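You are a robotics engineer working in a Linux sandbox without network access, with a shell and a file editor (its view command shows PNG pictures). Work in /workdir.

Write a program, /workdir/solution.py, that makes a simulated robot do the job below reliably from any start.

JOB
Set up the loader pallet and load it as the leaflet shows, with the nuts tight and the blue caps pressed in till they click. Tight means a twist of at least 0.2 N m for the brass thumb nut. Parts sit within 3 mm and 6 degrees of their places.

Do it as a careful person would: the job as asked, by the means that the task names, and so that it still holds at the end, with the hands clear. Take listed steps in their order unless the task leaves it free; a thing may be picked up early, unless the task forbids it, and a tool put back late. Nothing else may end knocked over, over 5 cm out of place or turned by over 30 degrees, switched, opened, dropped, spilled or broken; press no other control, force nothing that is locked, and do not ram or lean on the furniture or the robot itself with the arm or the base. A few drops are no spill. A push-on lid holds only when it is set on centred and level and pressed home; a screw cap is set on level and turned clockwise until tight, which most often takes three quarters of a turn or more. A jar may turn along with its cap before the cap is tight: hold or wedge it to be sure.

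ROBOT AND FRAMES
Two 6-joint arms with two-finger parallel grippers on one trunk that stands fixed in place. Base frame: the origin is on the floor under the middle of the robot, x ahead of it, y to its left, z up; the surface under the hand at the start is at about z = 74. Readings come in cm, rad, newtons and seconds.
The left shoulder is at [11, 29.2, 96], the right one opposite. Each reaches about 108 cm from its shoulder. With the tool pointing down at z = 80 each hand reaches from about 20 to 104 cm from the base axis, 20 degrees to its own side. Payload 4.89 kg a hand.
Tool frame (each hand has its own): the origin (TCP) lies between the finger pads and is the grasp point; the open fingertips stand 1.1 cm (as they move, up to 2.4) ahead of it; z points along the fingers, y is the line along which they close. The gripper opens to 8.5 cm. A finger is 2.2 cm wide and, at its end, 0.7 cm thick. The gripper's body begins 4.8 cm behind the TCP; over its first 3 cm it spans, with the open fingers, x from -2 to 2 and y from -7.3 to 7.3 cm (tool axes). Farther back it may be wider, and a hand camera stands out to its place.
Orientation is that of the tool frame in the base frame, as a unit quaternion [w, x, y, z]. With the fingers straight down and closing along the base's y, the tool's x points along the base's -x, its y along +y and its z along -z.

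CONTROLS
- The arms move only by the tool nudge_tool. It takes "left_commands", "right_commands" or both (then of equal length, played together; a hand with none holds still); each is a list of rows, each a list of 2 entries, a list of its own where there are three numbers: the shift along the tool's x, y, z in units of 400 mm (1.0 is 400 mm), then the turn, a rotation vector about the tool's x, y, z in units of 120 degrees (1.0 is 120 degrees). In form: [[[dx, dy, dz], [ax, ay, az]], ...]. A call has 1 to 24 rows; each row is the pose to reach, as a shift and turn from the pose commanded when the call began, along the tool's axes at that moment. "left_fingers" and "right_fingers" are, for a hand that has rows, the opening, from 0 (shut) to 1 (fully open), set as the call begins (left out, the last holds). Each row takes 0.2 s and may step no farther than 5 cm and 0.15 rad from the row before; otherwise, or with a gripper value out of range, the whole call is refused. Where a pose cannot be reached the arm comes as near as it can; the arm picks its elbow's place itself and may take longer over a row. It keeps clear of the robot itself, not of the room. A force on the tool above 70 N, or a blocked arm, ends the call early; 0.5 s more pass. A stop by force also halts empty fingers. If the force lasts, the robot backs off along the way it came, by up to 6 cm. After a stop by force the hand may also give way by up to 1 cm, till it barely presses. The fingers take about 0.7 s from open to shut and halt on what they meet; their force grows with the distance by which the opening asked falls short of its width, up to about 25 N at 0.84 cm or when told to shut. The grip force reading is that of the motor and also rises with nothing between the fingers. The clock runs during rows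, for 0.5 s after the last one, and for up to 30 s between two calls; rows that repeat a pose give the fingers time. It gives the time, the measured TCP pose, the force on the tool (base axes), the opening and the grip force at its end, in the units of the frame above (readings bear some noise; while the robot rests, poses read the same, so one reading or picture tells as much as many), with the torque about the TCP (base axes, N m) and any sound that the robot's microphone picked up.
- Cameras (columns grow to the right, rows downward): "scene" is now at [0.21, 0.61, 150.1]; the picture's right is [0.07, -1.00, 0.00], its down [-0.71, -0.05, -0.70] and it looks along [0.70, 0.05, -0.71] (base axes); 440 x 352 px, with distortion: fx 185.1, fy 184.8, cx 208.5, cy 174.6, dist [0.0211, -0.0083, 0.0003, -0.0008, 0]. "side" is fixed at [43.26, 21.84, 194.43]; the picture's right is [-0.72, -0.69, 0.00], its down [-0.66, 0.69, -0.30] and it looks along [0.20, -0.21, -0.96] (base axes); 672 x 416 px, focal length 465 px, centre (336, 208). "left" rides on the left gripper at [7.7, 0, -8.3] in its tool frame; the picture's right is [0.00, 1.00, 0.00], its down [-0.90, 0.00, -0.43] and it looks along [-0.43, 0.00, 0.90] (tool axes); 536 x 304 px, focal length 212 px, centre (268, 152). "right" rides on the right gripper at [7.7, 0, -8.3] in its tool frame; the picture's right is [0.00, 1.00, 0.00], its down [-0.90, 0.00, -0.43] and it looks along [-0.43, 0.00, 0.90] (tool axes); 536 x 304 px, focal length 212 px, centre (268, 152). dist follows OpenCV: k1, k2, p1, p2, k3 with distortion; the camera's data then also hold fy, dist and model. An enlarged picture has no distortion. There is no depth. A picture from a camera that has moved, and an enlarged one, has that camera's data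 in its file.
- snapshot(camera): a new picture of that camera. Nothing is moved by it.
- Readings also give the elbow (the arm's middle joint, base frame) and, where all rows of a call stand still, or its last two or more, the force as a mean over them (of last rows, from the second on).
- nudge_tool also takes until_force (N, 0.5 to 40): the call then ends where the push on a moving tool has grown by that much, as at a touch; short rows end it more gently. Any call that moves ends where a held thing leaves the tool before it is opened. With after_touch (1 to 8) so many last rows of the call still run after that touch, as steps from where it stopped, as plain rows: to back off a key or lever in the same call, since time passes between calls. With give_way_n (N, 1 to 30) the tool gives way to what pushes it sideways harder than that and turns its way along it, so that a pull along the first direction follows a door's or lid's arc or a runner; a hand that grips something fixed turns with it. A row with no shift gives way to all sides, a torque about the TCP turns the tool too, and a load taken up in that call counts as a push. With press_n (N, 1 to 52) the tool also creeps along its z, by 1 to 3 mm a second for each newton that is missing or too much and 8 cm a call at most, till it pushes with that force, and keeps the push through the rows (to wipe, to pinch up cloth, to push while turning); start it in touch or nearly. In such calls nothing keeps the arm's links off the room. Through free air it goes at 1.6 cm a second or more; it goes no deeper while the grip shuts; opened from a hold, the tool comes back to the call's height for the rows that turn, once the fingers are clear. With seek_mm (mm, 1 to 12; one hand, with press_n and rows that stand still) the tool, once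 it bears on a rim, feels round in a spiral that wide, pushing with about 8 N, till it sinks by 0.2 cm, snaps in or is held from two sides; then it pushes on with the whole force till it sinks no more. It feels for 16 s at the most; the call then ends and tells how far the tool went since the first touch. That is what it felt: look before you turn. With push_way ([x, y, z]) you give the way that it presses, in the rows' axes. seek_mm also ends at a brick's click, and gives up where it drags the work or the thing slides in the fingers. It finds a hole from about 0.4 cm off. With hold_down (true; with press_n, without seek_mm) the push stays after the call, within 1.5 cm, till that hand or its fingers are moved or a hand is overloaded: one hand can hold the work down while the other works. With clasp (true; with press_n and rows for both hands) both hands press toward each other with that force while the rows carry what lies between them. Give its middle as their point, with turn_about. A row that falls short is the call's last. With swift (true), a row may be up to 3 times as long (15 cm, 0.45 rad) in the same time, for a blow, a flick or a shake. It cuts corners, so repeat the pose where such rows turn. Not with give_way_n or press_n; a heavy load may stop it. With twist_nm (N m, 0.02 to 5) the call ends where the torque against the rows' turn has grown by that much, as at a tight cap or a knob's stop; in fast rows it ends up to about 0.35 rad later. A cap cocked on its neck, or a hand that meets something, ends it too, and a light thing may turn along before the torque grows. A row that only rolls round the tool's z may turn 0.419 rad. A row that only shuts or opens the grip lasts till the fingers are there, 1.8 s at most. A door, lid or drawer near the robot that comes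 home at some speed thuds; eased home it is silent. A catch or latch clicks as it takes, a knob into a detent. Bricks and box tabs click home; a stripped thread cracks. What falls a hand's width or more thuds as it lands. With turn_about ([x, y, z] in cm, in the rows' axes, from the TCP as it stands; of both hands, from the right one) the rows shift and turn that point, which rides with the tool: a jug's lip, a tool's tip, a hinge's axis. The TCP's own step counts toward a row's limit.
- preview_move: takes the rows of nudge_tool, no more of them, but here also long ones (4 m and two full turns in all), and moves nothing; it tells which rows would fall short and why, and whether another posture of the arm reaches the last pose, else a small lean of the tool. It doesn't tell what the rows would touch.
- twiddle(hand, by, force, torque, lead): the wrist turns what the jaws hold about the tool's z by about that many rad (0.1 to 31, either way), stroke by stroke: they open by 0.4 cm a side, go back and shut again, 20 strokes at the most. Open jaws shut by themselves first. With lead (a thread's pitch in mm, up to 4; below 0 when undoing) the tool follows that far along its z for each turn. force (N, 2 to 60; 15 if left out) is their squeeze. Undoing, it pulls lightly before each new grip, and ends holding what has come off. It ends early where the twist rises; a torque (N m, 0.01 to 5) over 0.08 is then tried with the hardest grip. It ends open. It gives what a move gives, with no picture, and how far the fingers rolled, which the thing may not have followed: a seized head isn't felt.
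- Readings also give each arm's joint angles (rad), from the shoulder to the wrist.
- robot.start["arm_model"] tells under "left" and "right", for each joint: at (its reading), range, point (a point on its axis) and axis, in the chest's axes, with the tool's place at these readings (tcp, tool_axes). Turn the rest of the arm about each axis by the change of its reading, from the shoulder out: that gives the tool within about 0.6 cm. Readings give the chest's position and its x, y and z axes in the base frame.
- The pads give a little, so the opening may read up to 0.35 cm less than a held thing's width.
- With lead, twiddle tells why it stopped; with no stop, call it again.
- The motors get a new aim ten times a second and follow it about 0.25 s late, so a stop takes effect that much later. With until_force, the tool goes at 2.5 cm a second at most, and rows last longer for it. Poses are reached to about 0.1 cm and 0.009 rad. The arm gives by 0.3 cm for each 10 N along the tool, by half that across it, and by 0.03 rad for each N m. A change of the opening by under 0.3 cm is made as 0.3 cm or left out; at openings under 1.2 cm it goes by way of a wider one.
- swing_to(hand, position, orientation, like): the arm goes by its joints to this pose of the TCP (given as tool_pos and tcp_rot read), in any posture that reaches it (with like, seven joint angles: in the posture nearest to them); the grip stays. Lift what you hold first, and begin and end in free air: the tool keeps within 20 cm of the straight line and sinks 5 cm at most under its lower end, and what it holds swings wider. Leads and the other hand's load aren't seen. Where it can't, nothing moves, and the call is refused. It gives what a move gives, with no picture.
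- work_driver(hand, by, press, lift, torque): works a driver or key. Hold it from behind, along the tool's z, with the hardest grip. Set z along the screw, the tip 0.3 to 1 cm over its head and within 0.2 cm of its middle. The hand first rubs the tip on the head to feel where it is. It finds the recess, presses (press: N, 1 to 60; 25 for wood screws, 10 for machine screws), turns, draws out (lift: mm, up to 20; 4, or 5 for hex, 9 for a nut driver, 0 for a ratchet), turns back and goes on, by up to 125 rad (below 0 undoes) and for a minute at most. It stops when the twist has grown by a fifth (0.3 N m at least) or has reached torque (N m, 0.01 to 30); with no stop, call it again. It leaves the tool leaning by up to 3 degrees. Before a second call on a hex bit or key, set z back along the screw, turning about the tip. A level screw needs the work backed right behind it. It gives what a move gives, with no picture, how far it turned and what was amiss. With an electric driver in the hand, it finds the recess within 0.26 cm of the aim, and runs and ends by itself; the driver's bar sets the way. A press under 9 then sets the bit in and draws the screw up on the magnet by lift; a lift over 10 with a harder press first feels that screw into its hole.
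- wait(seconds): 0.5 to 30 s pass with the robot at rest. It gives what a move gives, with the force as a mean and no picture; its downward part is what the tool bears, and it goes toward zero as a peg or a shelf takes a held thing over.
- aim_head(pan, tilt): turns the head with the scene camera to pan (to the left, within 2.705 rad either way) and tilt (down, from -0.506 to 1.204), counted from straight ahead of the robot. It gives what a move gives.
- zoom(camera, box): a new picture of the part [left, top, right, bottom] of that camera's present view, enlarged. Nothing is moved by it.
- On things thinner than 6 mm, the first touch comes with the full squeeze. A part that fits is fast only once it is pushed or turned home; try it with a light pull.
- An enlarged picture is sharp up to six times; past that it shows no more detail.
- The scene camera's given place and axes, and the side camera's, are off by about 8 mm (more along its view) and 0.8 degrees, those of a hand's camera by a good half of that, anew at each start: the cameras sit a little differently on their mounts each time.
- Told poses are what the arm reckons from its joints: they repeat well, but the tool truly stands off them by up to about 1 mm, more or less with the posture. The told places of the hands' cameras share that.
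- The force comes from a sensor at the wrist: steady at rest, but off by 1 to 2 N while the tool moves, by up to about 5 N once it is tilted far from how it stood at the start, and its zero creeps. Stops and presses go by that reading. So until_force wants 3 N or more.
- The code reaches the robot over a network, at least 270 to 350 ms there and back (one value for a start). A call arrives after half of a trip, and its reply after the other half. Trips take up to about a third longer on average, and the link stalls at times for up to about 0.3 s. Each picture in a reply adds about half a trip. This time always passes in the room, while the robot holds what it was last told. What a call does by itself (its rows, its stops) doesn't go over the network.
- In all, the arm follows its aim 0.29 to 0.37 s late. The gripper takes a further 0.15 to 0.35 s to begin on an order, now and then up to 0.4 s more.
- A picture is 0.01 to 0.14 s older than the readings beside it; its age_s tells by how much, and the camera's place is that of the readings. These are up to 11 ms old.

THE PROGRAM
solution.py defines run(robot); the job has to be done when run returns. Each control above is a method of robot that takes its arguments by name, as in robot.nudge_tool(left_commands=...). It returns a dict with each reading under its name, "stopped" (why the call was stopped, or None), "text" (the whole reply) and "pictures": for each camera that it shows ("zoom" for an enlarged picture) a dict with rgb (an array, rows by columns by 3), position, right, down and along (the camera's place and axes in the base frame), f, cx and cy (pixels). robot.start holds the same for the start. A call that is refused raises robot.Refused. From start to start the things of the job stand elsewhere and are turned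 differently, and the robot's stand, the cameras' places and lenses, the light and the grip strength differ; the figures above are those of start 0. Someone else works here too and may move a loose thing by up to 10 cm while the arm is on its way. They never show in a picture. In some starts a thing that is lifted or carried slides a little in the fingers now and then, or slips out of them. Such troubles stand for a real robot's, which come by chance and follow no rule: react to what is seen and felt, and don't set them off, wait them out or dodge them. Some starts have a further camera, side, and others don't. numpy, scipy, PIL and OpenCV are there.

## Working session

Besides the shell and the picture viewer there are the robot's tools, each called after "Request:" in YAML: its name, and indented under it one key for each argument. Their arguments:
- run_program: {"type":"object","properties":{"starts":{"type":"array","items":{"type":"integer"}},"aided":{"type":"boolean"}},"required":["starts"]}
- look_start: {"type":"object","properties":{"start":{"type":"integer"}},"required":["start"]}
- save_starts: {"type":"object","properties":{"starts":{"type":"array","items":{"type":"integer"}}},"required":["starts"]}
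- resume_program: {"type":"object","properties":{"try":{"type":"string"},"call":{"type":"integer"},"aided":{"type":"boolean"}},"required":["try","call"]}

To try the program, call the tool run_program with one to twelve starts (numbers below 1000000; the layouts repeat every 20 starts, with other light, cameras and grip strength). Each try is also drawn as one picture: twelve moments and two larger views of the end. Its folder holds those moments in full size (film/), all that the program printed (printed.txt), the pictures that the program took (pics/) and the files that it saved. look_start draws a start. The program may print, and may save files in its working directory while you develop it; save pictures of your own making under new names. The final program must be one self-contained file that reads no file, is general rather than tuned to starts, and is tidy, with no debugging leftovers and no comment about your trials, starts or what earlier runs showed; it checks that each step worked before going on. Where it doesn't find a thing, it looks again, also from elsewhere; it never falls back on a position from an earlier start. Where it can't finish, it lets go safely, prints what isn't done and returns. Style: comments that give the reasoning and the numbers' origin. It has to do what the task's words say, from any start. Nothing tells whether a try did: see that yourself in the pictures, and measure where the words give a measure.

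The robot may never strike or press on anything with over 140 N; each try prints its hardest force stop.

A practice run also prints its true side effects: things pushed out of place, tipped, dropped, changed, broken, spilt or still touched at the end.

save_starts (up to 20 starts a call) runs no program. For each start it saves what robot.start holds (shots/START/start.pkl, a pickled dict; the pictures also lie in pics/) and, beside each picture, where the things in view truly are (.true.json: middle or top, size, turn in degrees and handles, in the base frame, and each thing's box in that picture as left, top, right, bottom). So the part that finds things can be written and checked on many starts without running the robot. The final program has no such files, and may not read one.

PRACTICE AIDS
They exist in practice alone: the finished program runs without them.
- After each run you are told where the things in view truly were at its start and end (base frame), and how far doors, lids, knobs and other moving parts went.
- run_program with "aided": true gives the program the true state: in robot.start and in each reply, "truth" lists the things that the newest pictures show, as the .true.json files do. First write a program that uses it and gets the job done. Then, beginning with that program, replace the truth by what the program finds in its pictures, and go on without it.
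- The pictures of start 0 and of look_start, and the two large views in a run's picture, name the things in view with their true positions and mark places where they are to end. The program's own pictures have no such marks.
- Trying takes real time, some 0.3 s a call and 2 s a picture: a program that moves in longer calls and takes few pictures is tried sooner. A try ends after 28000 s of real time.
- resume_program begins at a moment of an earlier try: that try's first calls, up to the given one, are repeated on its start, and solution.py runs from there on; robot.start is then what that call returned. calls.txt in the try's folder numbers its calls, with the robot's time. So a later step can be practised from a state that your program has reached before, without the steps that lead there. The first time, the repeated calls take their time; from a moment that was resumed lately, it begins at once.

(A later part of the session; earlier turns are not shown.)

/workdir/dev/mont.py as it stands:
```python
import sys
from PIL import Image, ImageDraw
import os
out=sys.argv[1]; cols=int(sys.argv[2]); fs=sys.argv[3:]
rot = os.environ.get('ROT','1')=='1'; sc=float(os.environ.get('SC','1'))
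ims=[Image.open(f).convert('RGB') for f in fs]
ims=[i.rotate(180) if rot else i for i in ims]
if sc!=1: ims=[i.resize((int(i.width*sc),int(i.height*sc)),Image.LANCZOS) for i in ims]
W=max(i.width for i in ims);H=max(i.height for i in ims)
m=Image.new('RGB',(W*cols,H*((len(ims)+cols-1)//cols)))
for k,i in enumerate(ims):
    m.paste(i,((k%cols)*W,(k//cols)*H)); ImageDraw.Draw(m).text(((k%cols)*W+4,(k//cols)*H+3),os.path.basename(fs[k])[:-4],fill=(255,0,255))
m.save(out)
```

View /tmp/end027b.png

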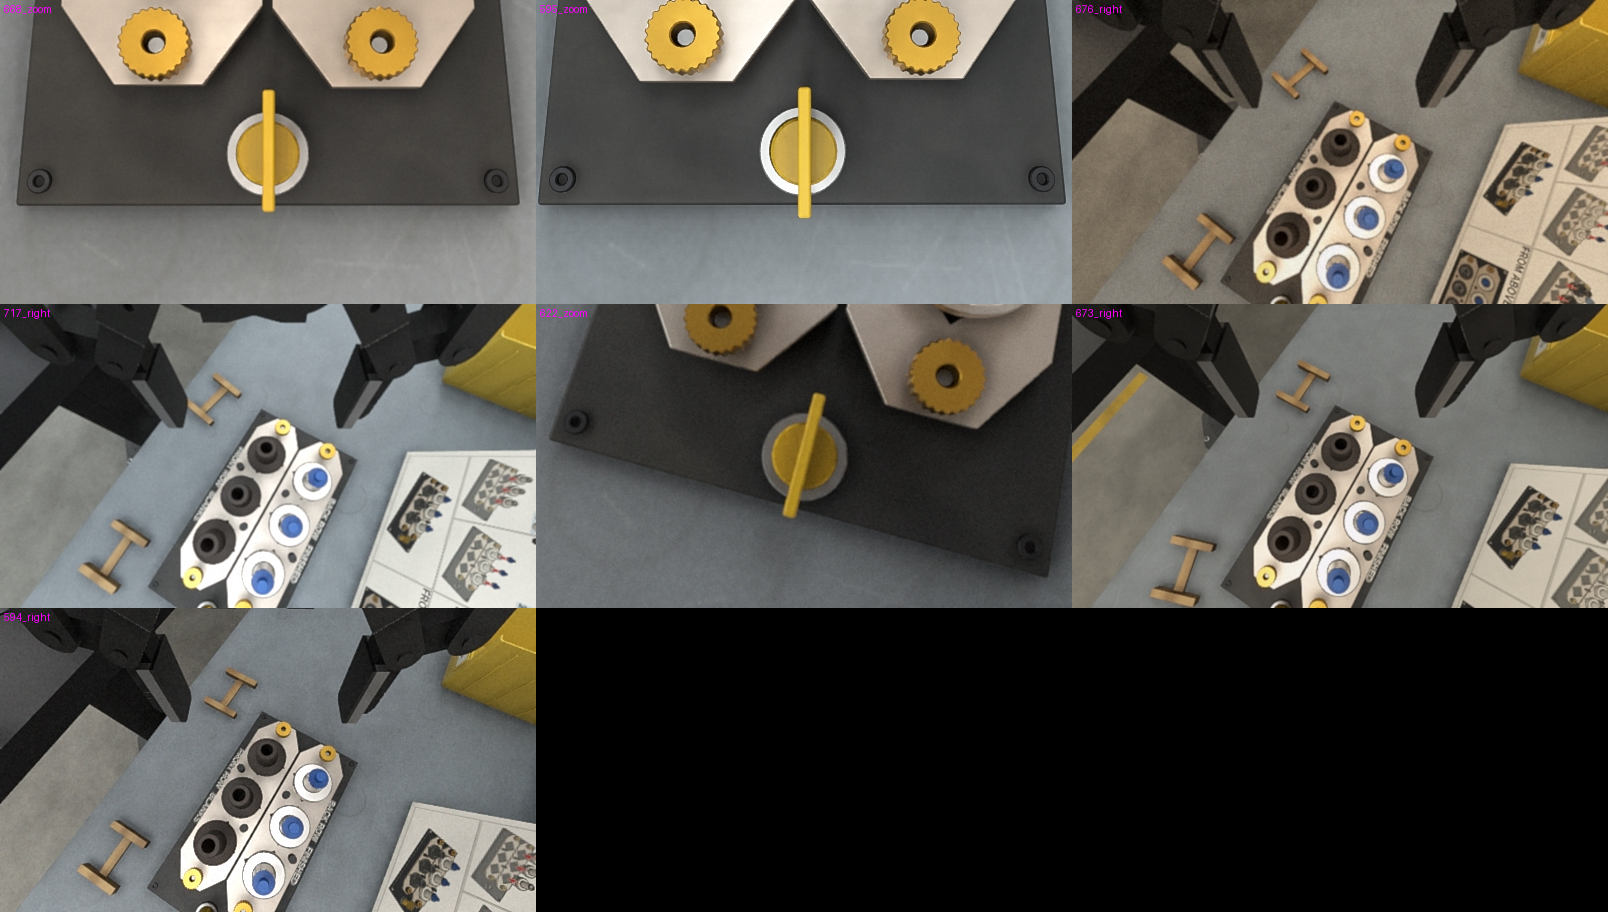

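```bash
cd /workdir; fs=""; for s in 81 82 86; do fs="$fs $(ls runs/027_start$s/pics/*.png | tail -2 | head -1)"; done; echo $fs; ROT=1 SC=1 python3 dev/mont.py /tmp/end027c.png 3 $fs; cat src/f_planning.py
```

```text
runs/027_start81/pics/666_zoom.png runs/027_start82/pics/593_right.png runs/027_start86/pics/620_right.png


# ---------------------------------------------------------------- planning

# The width between the pads, and how low the fingertips go over the part's underside.
GRIPS = {'spacer': (2.0, 0.3), 'nut': (2.7, 0.45), 'cap': (1.4, 1.55), 'hub': (3.2, 4.5), 'blank': (3.3, 4.6),
         'marker': (0.4, 3.4), 'plate': (1.2, 0.85)}
# A fallen part is taken across a round band: its width, and from where to where it runs on the part.
# The widest is best, as it lies round the part's middle and stands out farthest from the table.
BANDS = {'spacer': [(2.0, 0.1, 1.4)], 'nut': [(2.7, 0.55, 1.5)], 'cap': [(2.95, 1.12, 1.4), (1.4, 1.8, 2.9)],
         'hub': [(6.6, 2.6, 3.3), (3.2, 4.2, 6.8), (4.6, 0.2, 2.2)], 'marker': [(2.4, 0.7, 2.3)],
         'blank': [(6.7, 2.65, 3.5), (3.3, 4.3, 6.9), (4.6, 0.2, 2.2)]}
# A leaning tool reaches farther and gets by the leaflet; upright is best.
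TILTS = np.radians([0, 11, -11, 22, -22, 34, -34, 45, -45])
STEEPEST_AT_SITE = {'nut': 0.15, 'cap': 0.4, 'plate': 0.4}
MOST_LEAN = 0.97      # beyond this the gripper's housing comes too near the table
FIRST_STROKE = 3.2    # the turn that a nut gets on its stud before it is let go
LEAST_GAP = 0.2


class Site:
    """A place on the pallet.  The part slides in by depth; the mark is what to aim by."""

    def __init__(self, kind, pose, depth, mark):
        self.kind, self.pose, self.depth, self.mark = kind, pose, depth, mark
        self.thing, self.fault = None, None

    def seats(self, pose):
        """Whether a part at this pose sits here.  The limits allow for the camera's errors and a pocket's play."""
        ends = np.outer([-1, 1], (STUD_X, 0, 0)) if self.kind == 'plate' else [(0, 0, 0)]
        errors = invert(self.pose) @ pose @ symmetries(self.kind)
        turns = angle_between(errors, np.eye(4)) if self.kind == 'marker' else tilt_of(errors)
        limit = 0.7 if self.kind in LARGE else 0.45
        return np.any((length(apply(errors, ends) - ends).max(1) < limit) & (turns < 0.1))


def lay_out(pallet):
    """All sites, in the leaflet's order."""
    def at(x, y, z=0.0):
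        return pallet @ frame((x, y, z))

    top = SPACER_HIGH + PLATE_THICK
    rows = {y: Thing('plate', at(0, y, SPACER_HIGH)) for y in (ROW_Y, -ROW_Y)}
    return ([Site('spacer', at(x, y), STUD_HIGH, Thing('stud', at(x, y))) for x, y in STUDS]
            + [Site('plate', rows[y].pose, STUD_HIGH - SPACER_HIGH, Thing('spaced pallet', pallet)) for y in rows]
            + [Site('nut', at(x, y, top), STUD_HIGH - top, Thing('stud tip', at(x, y))) for x, y in STUDS]
            + [Site('hub', at(x, ROW_Y), top, rows[ROW_Y]) for x in POCKETS_X]
            + [Site('cap', at(x, ROW_Y, HUB_HIGH - CAP_PLUG), CAP_PLUG, Thing('hub', at(x, ROW_Y))) for x in POCKETS_X]
            + [Site('blank', at(x, -ROW_Y), top, rows[-ROW_Y]) for x in POCKETS_X]
            + [Site('marker', at(RING_X, 0), RING_HIGH, Thing('socket', at(RING_X, 0)))])


def symmetries(kind):
    return spin(np.arange(0, 2 * np.pi - 0.01, np.pi if kind in ('plate', 'marker') else np.pi / 12))


def ideal_hold(kind, tilt):
    """An upright part's pose in the tool frame.  The pads' lowest corner keeps its height at any tilt."""
    width, floor = GRIPS[kind]
    tip = (0.7 * np.sin(tilt), 0, floor + PAD_HALF * abs(np.sin(tilt)))
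    tool = frame(tip) @ lean(tilt) @ frame((0, 0, -fingertip(width)))
    if kind == 'plate':
        # By a post, closing toward the plate's middle: its weight can't twist it in the pads then.
        tool = frame((*POST, 0)) @ spin(np.arctan2(POST[1], POST[0]) + np.pi / 2) @ tool
    return invert(tool)


def lean_of(tools):
    return np.pi - tilt_of(tools)


def keeps_above(tools, width, level):
    """Whether the fingertips stay 0.15 cm above a level, and the gripper's body 1.03 cm."""
    boxes = hand_boxes(width)
    fingers, body = (apply(tools, corners_of(part))[..., 2].min(-1) - level for part in (boxes[:6], boxes[6:]))
    return (fingers > 0.15) & (body > 1.03) & (lean_of(tools) < MOST_LEAN)


def releases(kind, hold, width, present, margin=0.0):
    """The attitudes in which a held part can be let go on the level 0, the most upright first.

    A part falls upright from well inside the tilt at which it would tip over (0.4 rad for the
    marker, 0.6 for a hub, 0.8 for a nut).  Else it is laid on its side, or as it is at present.
    """
    shape, across = SHAPES[kind], invert(hold)[:3, 1]
    tilts = [0.17, 0.35, 0.5][:{'marker': 1, 'spacer': 3, 'nut': 3}.get(kind, 2)] + [1.15, 1.57, 1.83]
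    turns = [0] + [sign * tilt for tilt in tilts for sign in (1, -1) if kind != 'plate']
    for pose in [*frame(turn=np.outer(turns, across)), present]:
        pose = frame(-spot(pose, shape.middle)) @ pose
        pose = raised(pose, shape.low[2] - apply(pose, shape.skin)[:, 2].min())
        if keeps_above(pose @ invert(hold), width, margin):
            yield pose


def band_holds(thing):
    """The holds for a fallen part as (effort, hold, width), the best first.

    The fingers close level and lean toward the part's top; leaning the other way then stands it up.
    A ring that has rolled against something may have to be taken by its faces instead.
    """
    shape, axis, points = thing.shape, thing.pose[:3, 2], thing.points
    bands = [(0, *band) for band in BANDS[thing.kind]]
    if thing.kind in ('spacer', 'nut') and abs(axis[2]) < 0.25:
        bands.append((np.pi / 2, shape.high[2], shape.middle[2], shape.middle[2]))
    tips = lattice(span(0.9, 0.3), [0], np.arange(0, 1.3, 0.2))    # where the fingertips may be from the band's middle
    holds = []
    for rank, side, tilt in itertools.product(range(len(bands)), (0, np.pi), span(MOST_LEAN, 0.12)):
        turn, width, *ends = bands[rank]
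        band = apply(thing.pose, np.outer(np.linspace(*ends, 5), UP))
        aim = frame(band[2]) @ spin(np.arctan2(axis[1], axis[0]) + turn + side) @ lean(tilt)
        # The bite is how far inside the pads' border the band lies, on average.
        x, _, z = np.moveaxis(tips[:, None] - apply(invert(aim), band), -1, 0)
        bites = np.clip(np.minimum(PAD_HALF - np.abs(x), z), 0, 0.7).mean(1)
        tools, found = aim @ frame(tips - fingertip(width) * UP), []
        bites *= keeps_above(tools, width, points[:, 2].min() + 0.05)
        for index in np.argsort(-bites, kind='stable')[:min(np.sum(bites > 0.15), 12)]:
            hold = invert(tools[index]) @ thing.pose
            if box_distance(apply(hold, shape.skin), hand_boxes(width + 0.3)).min() > 0.05:
                # The true hold comes out a millimetre off, and has to do for the release too.
                end = next(releases(thing.kind, hold, width, thing.pose, 0.15), thing.pose)
                leans = tilt ** 2 + lean_of(end @ invert(hold)) ** 2
                effort = tilt_of(end) + 2 * (tilt_of(end) > 0.6) + 0.6 * leans + 0.15 / bites[index] + rank
                found.append((effort, hold, width))
        holds += sorted(found, key=lambda each: each[0])[:1]
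    return sorted(holds, key=lambda each: each[0])


class Stance:
    """How a hand takes a part or puts it down: the part's pose as it is held, and the fingers' opening."""

    def __init__(self, cost=np.inf, arm=None, hold=None, width=None, target=None, pose=None, opening=None):
        self.cost, self.arm, self.hold, self.width = cost, arm, hold, width
        self.target, self.pose, self.opening = target, pose, opening

    def __bool__(self):
        return bool(np.isfinite(self.cost))

    @property
    def tool(self):
        return self.pose @ invert(self.hold)


def cheapest(stances):
    return min(stances, key=lambda stance: stance.cost, default=Stance())


class Planner:
    def __init__(self, bench, arms):
        self.bench, self.arms = bench, arms
        self.failed = []    # tool poses at which something went wrong

    def hemmed_in(self, target, without):
        """Whether loose things are in the way of a part that goes straight down to a site, or up from the table."""
        shape = SHAPES[target.kind]
        if isinstance(target, Site):
            skin, start = shape.skin, 0
            if target.kind == 'plate':    # its pockets and the gap beneath it have to be clear as well
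                skin, start = np.vstack([skin, lattice(span(11.5, 0.5), span(3.5, 0.5), [0])]), -SPACER_HIGH
        else:
            # The part is shrunk, since a neighbour that only touches it doesn't hold it down.
            skin, start = shape.middle + (shape.skin - shape.middle) * (1 - 1.1 / (shape.high - shape.low)), 0.9
        others = [other.points for other in self.bench.loose() if other not in without]
        column = np.vstack([apply(target.pose, skin) + height * UP for height in np.arange(start, 7, 0.6)])
        return bool(others) and cKDTree(np.vstack(others)).query(column, distance_upper_bound=0.32)[0].min() < 1

    def stance(self, arm, hold, width, target, without=()):
        """The best way for a hand with this hold to be at a thing or a site."""
        kind, at_site = target.kind, isinstance(target, Site)
        without = [target, *without, *self.bench.cap_at(target.pose)]
        depth, fitted = target.depth if at_site else 0, at_site or self.bench.on_stud(target)
        poses = target.pose @ symmetries(kind)
        tools = poses @ invert(hold)
        usable = arm.reaches(tools) & arm.reaches(raised(tools, depth + 1 if at_site else 2))
        usable &= lean_of(tools) < (STEEPEST_AT_SITE.get(kind, 0.9) if fitted else 1.1)
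        usable &= (np.abs(tools[:, 2, 1]) < 0.15) | (kind == 'plate')    # the fingers close level
        if not usable.any() or self.hemmed_in(target, without):
            return Stance()
        poses, tools = poses[usable], tools[usable]
        spare, rolls, _, _ = arm.posture(tools)
        points = self.bench.obstacles(without)
        points = points[length(points[:, :2] - target.pose[:2, 3]) < 45]
        closed = np.minimum(*(arm.clearance(raised(tools, h), width, points) for h in (0, 3)))
        # The camera should see the place, the wrist shouldn't turn for nothing, and a second try should differ.
        top = spot(target.pose, SHAPES[kind].middle) + (SHAPES[kind].middle[2] + depth) * UP
        costs = 0.6 * obstruction(points, top, (raised(tools, 7) @ CAMERA_MOUNT)[:, :3, 3])
        costs += 0.03 * np.abs(rolls - arm.posture(arm.aim)[1]) + lean_of(tools) - lean_of(tools).min()
        costs += 0.1 * np.maximum(1 - spare, 0) + 0.01 * max(0, -arm.side * target.pose[1, 3])
        for tool in self.failed:
            costs += 0.4 * (length(tools[:, :3, 3] - tool[:3, 3]) < 3) * (angle_between(tools, tool) < 0.4)
        stances = []
        for play in (0.9, 0.5):
            opening = width + 2 * play
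            gaps = np.minimum(closed, arm.clearance(tools, opening, points))
            if fitted and kind == 'nut':
                # The hand spins all the way round there, clockwise, which lowers the last joint's angle.
                gaps = np.where(rolls > FIRST_STROKE - ROLL_LIMIT + 0.1, gaps.min(), -1)
            total = np.where(gaps > LEAST_GAP, costs + 2 * np.maximum(0.9 - gaps, 0) + (0.9 - play), np.inf)
            stances.append(Stance(total.min(), arm, hold, width, target, poses[total.argmin()], opening))
        return cheapest(stances)

    def likewise(self, stance, target, without=()):
        """The same hand with the same hold at another target."""
        return self.stance(stance.arm, stance.hold, stance.width, target, without)

    def loaded(self, arm, target):
        """A hand with what it holds at a target."""
        return self.stance(arm, arm.hold, arm.opening, target)

    def stances(self, targets, tilt, without=()):
        """For a tilt, all the ways in which a hand can be at one of the upright targets, best first."""
        found = [self.stance(arm, ideal_hold(target.kind, tilt), GRIPS[target.kind][0], target, without)
                 for target, arm in itertools.product(targets, self.arms) if not is_fallen(target)]
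        return sorted(filter(None, found), key=lambda stance: stance.cost)

    def righting(self, thing, holds, without=()):
        """The best way to take a fallen part by one of the holds."""
        best = Stance()
        for (effort, hold, width), arm in itertools.product(holds, self.arms):
            if effort > best.cost:
                break
            take = self.stance(arm, hold, width, thing, without)
            take.cost += effort
            best = cheapest([best, take])
        return best

    def first(self, targets, without=()):
        """A way to be at one of the targets, with the least tilt."""
        for tilt in TILTS:
            for stance in self.stances(targets, tilt, without):
                return stance
        return cheapest(self.righting(thing, band_holds(thing), without) for thing in targets if is_fallen(thing))

    def direct(self, things, sites):
        """The best way to take one of the things so that the same hand can bring it to one of the sites."""
        best, best_cost = Stance(), np.inf
        for tilt in TILTS:
            leaning = 2 * abs(tilt)
            if best_cost < leaning + 0.2 or abs(tilt) > STEEPEST_AT_SITE.get(sites[0].kind, 1):
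                break
            for take in self.stances(things, tilt):
                if take.cost + leaning < best_cost:
                    cost = take.cost + leaning + min(self.likewise(take, site, [take.target]).cost for site in sites)
                    if cost < best_cost:
                        best, best_cost = take, cost
        return best

    def free_spots(self, thing, attitude, near):
        """Yields the thing as it would lie in that attitude on free spots, the roomy and near ones first.

        Small parts want bare table.  A plate may also lie on the pallet or a rest, as at the start.
        """
        bench, ground, kind = self.bench, self.bench.ground, thing.kind
        on_pallet = bench.over_pallet(ground.points, 1.6)
        surface = ndimage.median_filter(bench.surface, 3)
        taken = (surface != BARE) | on_pallet
        heights = np.select([bench.over_pallet(ground.points), surface == WOOD], [PALLET_THICK, REST_HIGH], 0)
        if kind == 'plate':
            taken &= ~on_pallet & ~ndimage.binary_dilation(surface == WOOD, iterations=4)
        # The thing's old place counts as taken, as something may lie beneath it.
        fittings = bench.pallet.points[bench.pallet.points[:, 2] > bench.pallet.pose[2, 3] + 0.3]
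        taken[ground.cells(np.vstack([fittings] + [t.points for t in [thing, *bench.things, *bench.furniture]]))] = True
        room = ndimage.distance_transform_edt(np.pad(~taken, 1))[1:-1, 1:-1] * ground.step

        places = at_height(ground.points[::3, ::3][room[::3, ::3] > 3], TABLE_Z)
        tilted = tilt_of(attitude) > 0.05
        yaws = np.arange(18 if tilted or kind in ('plate', 'marker') else 1) * (1 + tilted) * np.pi / 18
        poses = (frame(places)[:, None] @ spin(yaws)).reshape(-1, 4, 4)
        hull = cv2.convexHull(apply(attitude, thing.shape.skin)[:, :2].astype(np.float32))
        outline = along_loop(cv2.approxPolyDP(hull, 0.2, True)[:, 0], 1.5)[0]
        cells = ground.cells(apply(poses, at_height(outline, 0)))
        gaps = room[cells].min(1)
        merits = np.minimum(gaps, 5) - 0.04 * length(poses[:, :2, 3] - near[:2]) - 2 * heights[cells].std(1)
        order = np.argsort(-merits)[gaps[np.argsort(-merits)] > 1.0]
        # The best ones lie close together, so the rest are thinned out to get round the table.
        for index in np.r_[order[:300], order[300::11][:700]]:
            yield Thing(kind, raised(poses[index] @ attitude, heights[cells[0][index], cells[1][index]].max()))

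    def resting_place(self, arm, sites):
        """How to set the held part down, if possible so that it can go on from there: to its site, or upright."""
        thing = arm.held
        put = self.first([site for site in sites if site.kind == thing.kind])
        # A part that sits too deep in the fingers can't touch the table, and has to fall the last bit.
        ways = (raised(pose, fall) for fall in (0, 0.6, 1.2, 1.8)
                for pose in releases(thing.kind, arm.hold, arm.opening, arm.load.pose, -fall))
        for attitude in ways:
            holds = band_holds(Thing(thing.kind, attitude)) if tilt_of(attitude) > 0.6 else []
            fallback = Stance()
            for place in self.free_spots(thing, attitude, (put.pose if put else thing.pose)[:3, 3]):
                stance = self.loaded(arm, place)
                if stance.cost < 1.5:
                    fallback = fallback or stance
                    if holds:
                        can_go_on = self.righting(place, holds[:8]).cost < holds[0][0] + 1
                    else:
                        height = place.points[:, 2].min() - place.shape.low[2]
                        upright = frame((*place.pose[:2, 3], height), yaw_of(place.pose) * UP)
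                        can_go_on = not put or self.likewise(put, Thing(thing.kind, upright)).cost < 1.5
                    if can_go_on:
                        return stance
            if fallback:
                return fallback
        return self.loaded(arm, thing)    # back to where it came from

    def culprit(self, targets, spared=()):
        """A way to take a loose thing that is in the way of one of the targets, or of such a thing."""
        for target in targets:
            tree = cKDTree(Thing(target.kind, target.pose).points)
            others = [other for other in self.bench.loose() if other not in (target, *spared)]
            others = sorted(others, key=lambda other: tree.query(other.points)[0].min())[:7]
            if not self.first([target], others):
                continue
            for other in others[::-1]:    # the farthest first: which ones may stay?
                if self.first([target], [rest for rest in others if rest is not other]):
                    others.remove(other)
            take = self.first(others) or self.culprit(others, [target, *spared])
            if take:
                return take
        return Stance()
```

View /tmp/end027c.png

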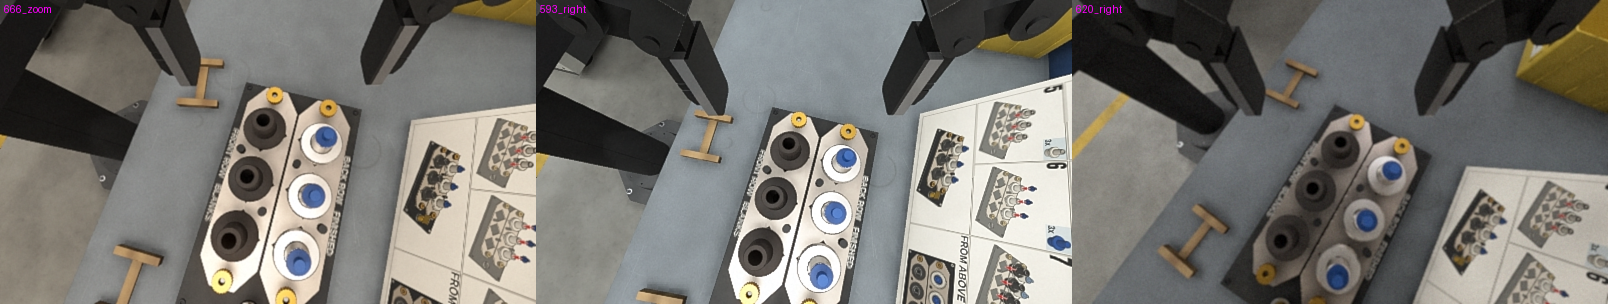

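```bash
cd /workdir; cat src/c_motion.py src/d_scene.py
```

```text
# -------------------------------------------------------------------- arms

ROLL_LIMIT = 2.9      # the last joint ends at 3.05
ROW_SHIFT, ROW_TURN, ROW_ROLL, ROWS = 4.4, 0.14, 0.4, 24   # just inside what nudge_tool takes
WOBBLE = 0.05         # how far the tool comes to rest from the commanded pose
ACROSS = 33.0         # how far a hand may work on the other's side, where that one waits
SHUT = 0.15           # an opening under this holds nothing: the thinnest grip is 0.4
ROOMY = 3.0           # more clearance than this counts for nothing


def box_clearance(poses, boxes, points, under):
    """For each pose, the gap between the boxes and those points that are not well under them."""
    gaps, inverses = np.full(len(poses), ROOMY), invert(poses)
    for box in boxes:
        corners = apply(poses, corners_of([box]))
        lowest = corners[..., 2].min(1) - under
        low, high = corners.min((0, 1)) - ROOMY, corners.max((0, 1)) + ROOMY
        low[2] = lowest.min()
        near = points[np.all((points > low) & (points < high), 1)]
        if len(near):
            distances = box_distance(apply(inverses, near), [box])
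            gaps = np.minimum(gaps, np.where(near[:, 2] > lowest[:, None], distances, ROOMY).min(1))
        gaps[lowest < TABLE_Z] = -1
    return gaps


def straight(start, goal, shift=ROW_SHIFT, turn=ROW_TURN):
    """Rows from one pose to another, without the first."""
    change = np.r_[goal[:3, 3] - start[:3, 3], turn_of(goal @ invert(start))]
    count = int(max(length(change[:3]) / shift, length(change[3:]) / turn)) + 1
    return varied(start, np.outer(np.arange(1, count + 1) / count, change))


class Arm:
    """One arm: its reach, its moves and its camera."""

    def __init__(self, robot, name):
        self.robot, self.name, self.side = robot, name, 1 if name == 'left' else -1
        self.mount = CAMERA_MOUNT
        self.held, self.hold = None, None   # the thing in the fingers and its pose in the tool frame
        self.heard = ''
        self.read(robot.start)
        self.aim, self.doubt = self.pose, WOBBLE

        model, chest = robot.start['arm_model'][name], np.array(robot.start['chest position'])
        points, axes, tcp = np.array(model['point']), np.array(model['axis']), np.array(model['tcp'])
        self.shoulder = points[0] + chest
        self.upper, self.fore = (length(np.cross(points[a] - points[b], axes[1])) for a, b in ((3, 1), (4, 3)))
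        self.offset = (points[5] - points[0]) @ axes[1]
        self.link, self.hand = np.abs(axes[5:] @ (tcp - points[5]))

    def read(self, reply):
        w, x, y, z = reply[self.name + '_tcp_rot']
        self.pose = frame(reply[self.name + '_tool_pos'], Rotation.from_quat([x, y, z, w]).as_rotvec())
        self.opening = min(reply[self.name + '_width'], FULL_OPENING)
        self.force = np.array(reply[self.name + '_force'])
        self.twist = reply[self.name + '_moment'][2]
        self.heard += str(reply.get('heard', ''))
        return reply

    @property
    def load(self):
        """The held thing where it is now."""
        return Thing(self.held.kind, self.pose @ self.hold)

    def release(self):
        """Counts the held thing as held no more, and gives it."""
        thing, thing.pose, self.held = self.held, self.load.pose, None
        return thing

    def posture(self, poses):
        """For tool poses: the reach to spare, the last joint's angle, the arm's heading and points on the wrist."""
        along = poses[..., :3, 2]
        wrist = poses[..., :3, 3] - self.hand * along
        out = wrist - self.shoulder
        radius = np.maximum(length(out[..., :2]), abs(self.offset) + 1)
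        heading = np.arctan2(out[..., 1], out[..., 0]) - np.arcsin(self.offset / radius)
        across = spin(heading)[..., :3, 1]
        link = unit(np.cross(along, across))
        knee = wrist - self.link * link
        forearm_end = knee - self.offset * across
        # 0.4 cm short of straight keeps the elbow bent by 0.2 rad.
        spare = self.upper + self.fore - 0.4 - length(forearm_end - self.shoulder)
        roll = np.arctan2((np.cross(link, poses[..., :3, 0]) * along).sum(-1), -(link * poses[..., :3, 0]).sum(-1))
        return spare, roll, heading, np.stack([wrist, knee, forearm_end], -2)

    def reaches(self, poses):
        spare, roll, _, _ = self.posture(poses)
        return (spare > 0) & (np.abs(roll) < ROLL_LIMIT) & (self.side * poses[..., 1, 3] > -ACROSS)

    def drawn_in(self, poses):
        """The poses, moved toward the shoulder where they lie out of reach."""
        poses = poses.copy()
        for _ in range(3):
            spare, _, heading, _ = self.posture(poses)
            poses[..., :3, 3] += np.minimum(spare - 0.05, 0)[..., None] * spin(heading)[..., :3, 0]
        return poses

    def clearance(self, poses, opening, points, under=0.12):
        """For each pose, the gap between the points and the gripper or the wrist."""
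        boxes = hand_boxes(opening)
        gaps = np.minimum(box_clearance(poses, boxes[:6], points, under),
                          box_clearance(poses, boxes[6:], points, max(under, 1.0)) - 0.3)   # the body is known roughly
        joints = self.posture(poses)[3]
        tall = points[points[:, 2] > joints[..., 2].min() - 10]
        if len(tall):
            gaps = np.minimum(gaps, cKDTree(tall).query(joints)[0].min(-1) - 7)   # the housings' radius
        return np.minimum(gaps, joints[..., 2].min(-1) - 7 - TABLE_Z - 2)    # low clutter isn't mapped

    def sweep(self, start, goal):
        """Rows between two poses that turn the way round which the last joint allows."""
        yaws, leans = [], []
        for pose in (start, goal):
            axis = np.cross(UP, -pose[:3, 2])
            leans.append(unit(axis) * np.arccos(np.clip(-pose[2, 2], -1, 1)))
            _, roll, heading, _ = self.posture(pose)
            yaws.append(heading + roll + wrap(yaw_of(frame(turn=-leans[-1]) @ pose @ DOWN) - heading - roll))
        turn = np.hypot(yaws[1] - yaws[0], 1.2 * length(leans[1] - leans[0]))
        count = int(max(length(goal[:3, 3] - start[:3, 3]) / ROW_SHIFT, turn / ROW_TURN)) + 1
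        position, yaw, tilt = (np.linspace(*ends, count + 1)[1:] for ends in ((start[:3, 3], goal[:3, 3]), yaws, leans))
        return frame(position, tilt) @ spin(yaw) @ DOWN

    def send(self, poses, opening=None, **options):
        """One call of nudge_tool.  Rows count from the commanded pose, so that is kept track of."""
        steps = invert(self.aim) @ np.array(poses)
        rows = np.stack([steps[:, :3, 3] / 40, turn_of(steps) / np.radians(120)], 1).tolist()
        if opening is not None:
            options[self.name + '_fingers'] = float(np.clip(opening / FULL_OPENING, 0, 1))
        reply = self.read(self.robot.nudge_tool(**{self.name + '_commands': rows}, **options))
        self.aim = poses[-1]
        if reply['stopped'] or 'press_n' in options:
            self.aim, self.doubt = self.pose, 2 * WOBBLE
        if self.held and self.opening < SHUT:
            raise Lost(self.release(), 'has left the fingers')
        return reply

    def follow(self, poses, opening=None):
        """Moves through free air along the poses; tells whether the tool got to the last one."""
        rows = []
        for start, goal in zip([self.aim, *poses], poses):
            rows.extend(straight(start, goal, 4.8, 0.147))
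        way = length(np.diff([row[:3, 3] for row in [self.aim, *rows]], axis=0)).sum()
        for part in np.array_split(rows, (len(rows) - 1) // ROWS + 1):
            reply = self.send(part, opening)
            if reply['stopped']:
                if self.held:
                    self.grip(0)    # if the part has only just slipped out, the fingers are still closing
                raise Trouble(f'the {self.name} arm was stopped: {reply["stopped"]}')
        # The commanded pose is not told.  Its estimate drifts with the way gone, as
        # orientations read to 0.002 rad only, and each reading pulls it back.
        error = np.r_[self.pose[:3, 3] - self.aim[:3, 3], turn_of(self.pose @ invert(self.aim))]
        arrived = length(error[:3]) < 0.4
        self.doubt = np.hypot(self.doubt, 0.001 * way + 0.01) if arrived else 1.0
        gain = self.doubt ** 2 / (self.doubt ** 2 + WOBBLE ** 2)
        self.aim, self.doubt = varied(self.aim, gain * error), self.doubt * np.sqrt(1 - gain)
        return arrived

    def glide(self, goal, opening=None, shift=ROW_SHIFT):
        for _ in range(3):
            if self.follow(straight(self.aim, goal, shift), opening):
                return
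        raise Trouble(f'the {self.name} arm does not get to its pose')

    def feel(self, goal, force, step):
        """Goes straight up or down to the goal, or to a touch; tells whether it touched.

        A stop comes 0.3 s late, so short rows make it gentle.
        """
        height = self.aim[2, 3] - goal[2, 3]
        count = int(np.clip(abs(height) / step + 1, 1, ROWS))
        rows = raised(goal, np.linspace(height, 0, count + 1)[1:])
        return bool(self.send(self.drawn_in(rows), until_force=force)['stopped'])

    def press(self, force, rows=5, **options):
        """Presses straight down, however the tool leans."""
        return self.send([self.aim] * rows, press_n=force, push_way=(-self.aim[2, :3]).tolist(), **options)

    def rise(self, height):
        self.follow(straight(self.aim, self.drawn_in(raised(self.aim, height)), 1.2))

    def grip(self, opening):
        """Sets the fingers; a row that stands still lasts till they are there."""
        return self.send([self.aim] * 2, opening)

    def view(self, points=None, zoom=1.0):
        """A picture from the hand's camera, enlarged by zoom or till the points just fit in."""
        picture = self.robot.start['pictures'][self.name]
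        size = np.array(picture['rgb'].shape[1::-1])
        if points is not None:
            inside = apply(invert(self.pose @ self.mount), np.reshape(points, (-1, 3)))
            pixels = size / 2 + picture['f'] * inside[:, :2] / np.maximum(inside[:, 2:], 1)
            zoom = min(zoom, *(size / (np.ptp(pixels, axis=0) + 30)))
        if zoom < 1.1:
            return View(self.robot.snapshot(camera=self.name)['pictures'][self.name], self)
        half = size / zoom / 2
        middle = np.clip((pixels.min(0) + pixels.max(0)) / 2, half, size - half)
        box = np.round(np.r_[middle - half, middle + half]).astype(int).tolist()
        return View(self.robot.zoom(camera=self.name, box=box)['pictures']['zoom'], self)
# ------------------------------------------------------------------- scene

WORK_AREA = (-63, 63, -29, 37)          # the table top within reach, in the pallet's frame
REST_HIGH = 1.4                         # the wooden rests that the plates come on
UNSEEN, BARE, WOOD, OTHER = range(4)    # what a spot of the table looks like


class Thing:
    def __init__(self, kind, pose, placed=False, quality=0.0):
        self.kind, self.shape, self.pose, self.placed = kind, SHAPES[kind], pose, placed
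        self.quality = quality    # of the view that gave the pose
        self.failures = 0         # tries to put it down since it was picked up
        self.shifted = False      # whether it has been set aside

    @property
    def points(self):
        return apply(self.pose, self.shape.skin)

    @property
    def middle(self):
        return spot(self.pose, self.shape.middle)

    def mask(self, view, margin=0.0):
        """The part of the picture that the thing takes up, widened by margin (cm)."""
        margin *= view.detail(self.middle)
        if self.kind != 'plate':
            return view.mask([self.points], margin)
        loops = [view.project(apply(self.pose, at_height(loop, PLATE_THICK))) for loop in PLATE_BODY.loops[:4]]
        return view.painted(loops, margin)

    def collides(self, other):
        """Whether the two would have to share room."""
        if length(self.middle - other.middle) > self.shape.radius + other.shape.radius + 4:
            return False
        small, large = sorted((self, other), key=lambda thing: thing.shape.radius)
        if small.kind == large.kind:
            return length(small.middle - large.middle) < (2.5 if small.kind == 'plate' else 1.6 * small.shape.radius)
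        inside = apply(invert(large.pose), small.points)
        if large.kind == 'plate':
            return large.shape.contains(inside).mean() > 0.2
        between = (inside[:, 2] > large.shape.low[2] - 0.1) & (inside[:, 2] < large.shape.high[2] + 0.5)
        return np.mean(between & (length(inside[:, :2]) < large.shape.radius)) > 0.4


def is_fallen(thing):
    return thing.kind != 'plate' and tilt_of(thing.pose) > 0.45


def obstruction(points, target, eyes):
    """For each eye, how far its line of sight to the target falls short of 1.5 cm from the points."""
    lines = target + np.linspace(0.15, 1, 15)[:, None] * (eyes[:, None] - target)
    return np.maximum(1.5 - cKDTree(points).query(lines)[0].min(1), 0)


def tints(colours):
    """Warmth (red over blue) and greenness, as logarithms: the same at any exposure."""
    r, g, b = np.moveaxis(np.log(colours + 6.0), -1, 0)
    return np.stack([r - b, g - (r + b) / 2], -1)


def find_pallet(view):
    """The dark plate with the ring on its right, anywhere that both arms can work; or None."""
    ground, z = Ground((25, -60), (125, 60), 0.4), TABLE_Z + PALLET_THICK
    slab = SHAPES['pallet'].solids[0]
    field = ground.field(view, z, 0.5, np.ones(view.image.shape[:2], np.float32))
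    scores, yaws = ground.match_turning(field, slab.rim, slab.rim_directions, span(0.72, 0.04) - np.pi / 2)
    for cell in ground.peaks(scores, 0.45, 2):
        pose = frame((*ground.points[cell], z), yaws[cell] * UP)
        inner, outer = (np.median(sample(view.image, view.project(apply(pose, at_height(slab.rim * k, 0)))))
                        for k in (0.7, 1.25))
        if inner < 0.7 * outer:    # the leaflet has much the same outline, but is white
            return refine([view], SHAPES['pallet'], pose, [1, 1, FIXED, FIXED, FIXED, 0.05], 0.8)
    return None


def locate(kind, views, guess, half, step, turn):
    """The leaflet or the bin, by its silhouette, within half (cm) and turn (rad) of a guess."""
    def silhouette(view):
        if kind == 'leaflet':   # without its printed lines
            return view.repainted(ndimage.grey_closing(view.image.min(2), 7))
        tint = tints(view.image) - np.median(tints(view.image), (0, 1))
        return view.repainted(200.0 * ndimage.binary_closing(np.all(tint > (0.6, 0.1), -1), iterations=3))

    shape, poses = SHAPES[kind], shifts(guess, half, step, span(turn, step / 20))
    shares = [view.score(shape, guess)[1] for view in views]
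    views = [(silhouette(view), share) for view, share in zip(views, shares) if share > 0.1]
    if not views:
        return guess
    best = poses[sum(share * view.ratings(shape, poses, step) for view, share in views).argmax()]
    return refine([view for view, _ in views], shape, best, [1, 1, FIXED, FIXED, FIXED, 0.05], step)


def find_furniture(view, pallet):
    """The leaflet stands behind the pallet, and the yellow bin to the left of that."""
    return [Thing(kind, locate(kind, [view], pallet @ frame((x, y, -PALLET_THICK)), 20, 1.0, 0.25), True)
            for kind, x, y in (('leaflet', 0, 22), ('bin', -45, 28))]


def calibrate(arm, views, guess):
    """Finds how the arm's camera sits, and the pallet with it, from views all round the pallet.

    The camera's error turns with the hand while the pallet stays, which tells them apart.
    Gives the pallet's pose and how well the views agree with it.
    """
    shape = SHAPES['pallet']

    def ratings(view, poses):
        return view.ratings(SHAPES['outline'], poses, 0.3) + view.ratings(SHAPES['fittings'], poses, 0.3)

    def relatives(x):
        return [invert(view.tool @ varied(CAMERA_MOUNT, x[:6])) @ varied(pallet, x[6:]) for view in views]

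    # The view that shows most of the pallet fixes its yaw.
    arm.mount = CAMERA_MOUNT
    widest = max(views, key=lambda view: view.score(SHAPES['outline'], guess)[1])
    tried = np.concatenate([shifts(raised(guess, z), 4.2, 0.3, span(0.09, 0.015)) for z in (-0.8, 0, 0.8)])
    pallet = refine([widest], shape, tried[ratings(widest, tried).argmax()], [1, 1, 1, FIXED, FIXED, 0.03], 0.5)
    pallet[2, 3] = guess[2, 3]

    # The errors are wider than the edges are apart, so a coarse vote comes next: each view rates
    # the shifts of the pallet, and a shift of the camera is such a shift, turned with the hand.
    half, step = np.array([3.6, 3.6, 2.4]), np.array([0.3, 0.3, 0.4])
    axes = [span(*pair) for pair in zip(half, step)]
    choices = lattice(*[span(1.5, 0.25)] * 2, span(2, 0.4), *[span(2.1, 0.3)] * 2)
    votes = -0.05 * (choices[:, :3] ** 2).sum(1)
    for view in views:
        rated = ratings(view, frame(lattice(*axes)) @ pallet).reshape([len(axis) for axis in axes])
        apparent = at_height(choices[:, 3:], 0) - choices[:, :3] @ view.tool[:3, :3].T
        votes += ndimage.map_coordinates(rated, ((apparent + half) / step).T, order=1)
    x = np.insert(choices[votes.argmax()], [3, 3, 3, 5, 5, 5, 5], 0)
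    for reach in (0.6, 0.3, 0.3, 0.15):
        x = fit(views, shape, relatives, [0.6, 0.6, 0.8, 0.01, 0.01, 0.01, 3, 3, 0.1, FIXED, FIXED, 0.05], reach, x)
    arm.mount, pallet = varied(CAMERA_MOUNT, x[:6]), varied(pallet, x[6:])
    return pallet, np.mean([view.score(shape, pallet)[0] for view in views])


class Bench:
    """What is known to stand on the table."""

    def __init__(self, pallet, furniture):
        self.pallet, self.furniture, self.things = Thing('pallet', pallet, True), furniture, []
        corners = apply(pallet, at_height(rectangle(*WORK_AREA), 0))[:, :2]
        self.ground = Ground(corners.min(0), corners.max(0), 0.4)
        self.surface = np.full(self.ground.points.shape[:2], UNSEEN)

    @property
    def furniture_points(self):
        return np.vstack([thing.points for thing in self.furniture])

    def at(self, x, y, z):
        return spot(self.pallet.pose, (x, y, z))

    def over_pallet(self, points, margin=0.0):
        pose, shape = self.pallet.pose, self.pallet.shape
        inside = (points[..., :2] - pose[:2, 3]) @ pose[:2, :2]
        return np.all((inside > shape.low[:2] - margin) & (inside < shape.high[:2] + margin), -1)

    def level(self, points, margin=0.0):
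        """The height that a part stands on at these places."""
        return TABLE_Z + PALLET_THICK * self.over_pallet(points, margin)

    def loose(self, kind=None):
        return [thing for thing in self.things if not thing.placed and kind in (None, thing.kind)]

    def lacks(self, kind):
        return sum(thing.kind == kind for thing in self.things) < COUNTS[kind]

    def stands_plainly(self, thing):
        """Whether a part stands upright on the table or the pallet."""
        return tilt_of(thing.pose) < 0.05 and abs(thing.pose[2, 3] - self.level(thing.middle)) < 0.3

    def on_stud(self, thing):
        """Whether a nut sits on a stud, where it may have taken the thread."""
        studs = apply(self.pallet.pose, at_height(STUDS, 0))
        return thing.kind == 'nut' and not is_fallen(thing) and length((studs - thing.middle)[:, :2]).min() < 0.6

    def cap_at(self, pose):
        """As a list, the cap that has been pressed into a hub at this place.  It counts as part of the hub."""
        return [thing for thing in self.things
                if thing.kind == 'cap' and thing.placed and length(thing.pose[:2, 3] - pose[:2, 3]) < 1]

    def rivals(self, thing):
        """The known things that would have to share room with this one."""
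        return [other for other in self.things if other.collides(thing) and other not in self.cap_at(thing.pose)]

    def obstacles(self, without=()):
        things = [thing for thing in [self.pallet, *self.furniture, *self.things] if thing not in without]
        wood = self.ground.at(TABLE_Z + REST_HIGH)[self.surface == WOOD]
        return np.vstack([wood] + [thing.points for thing in things])

    def ceiling(self):
        """A height that clears every part, also a hub or blank that has not been seen yet."""
        return max([TABLE_Z + 7.3] + [thing.points[:, 2].max() for thing in self.things]) + 1.7
```

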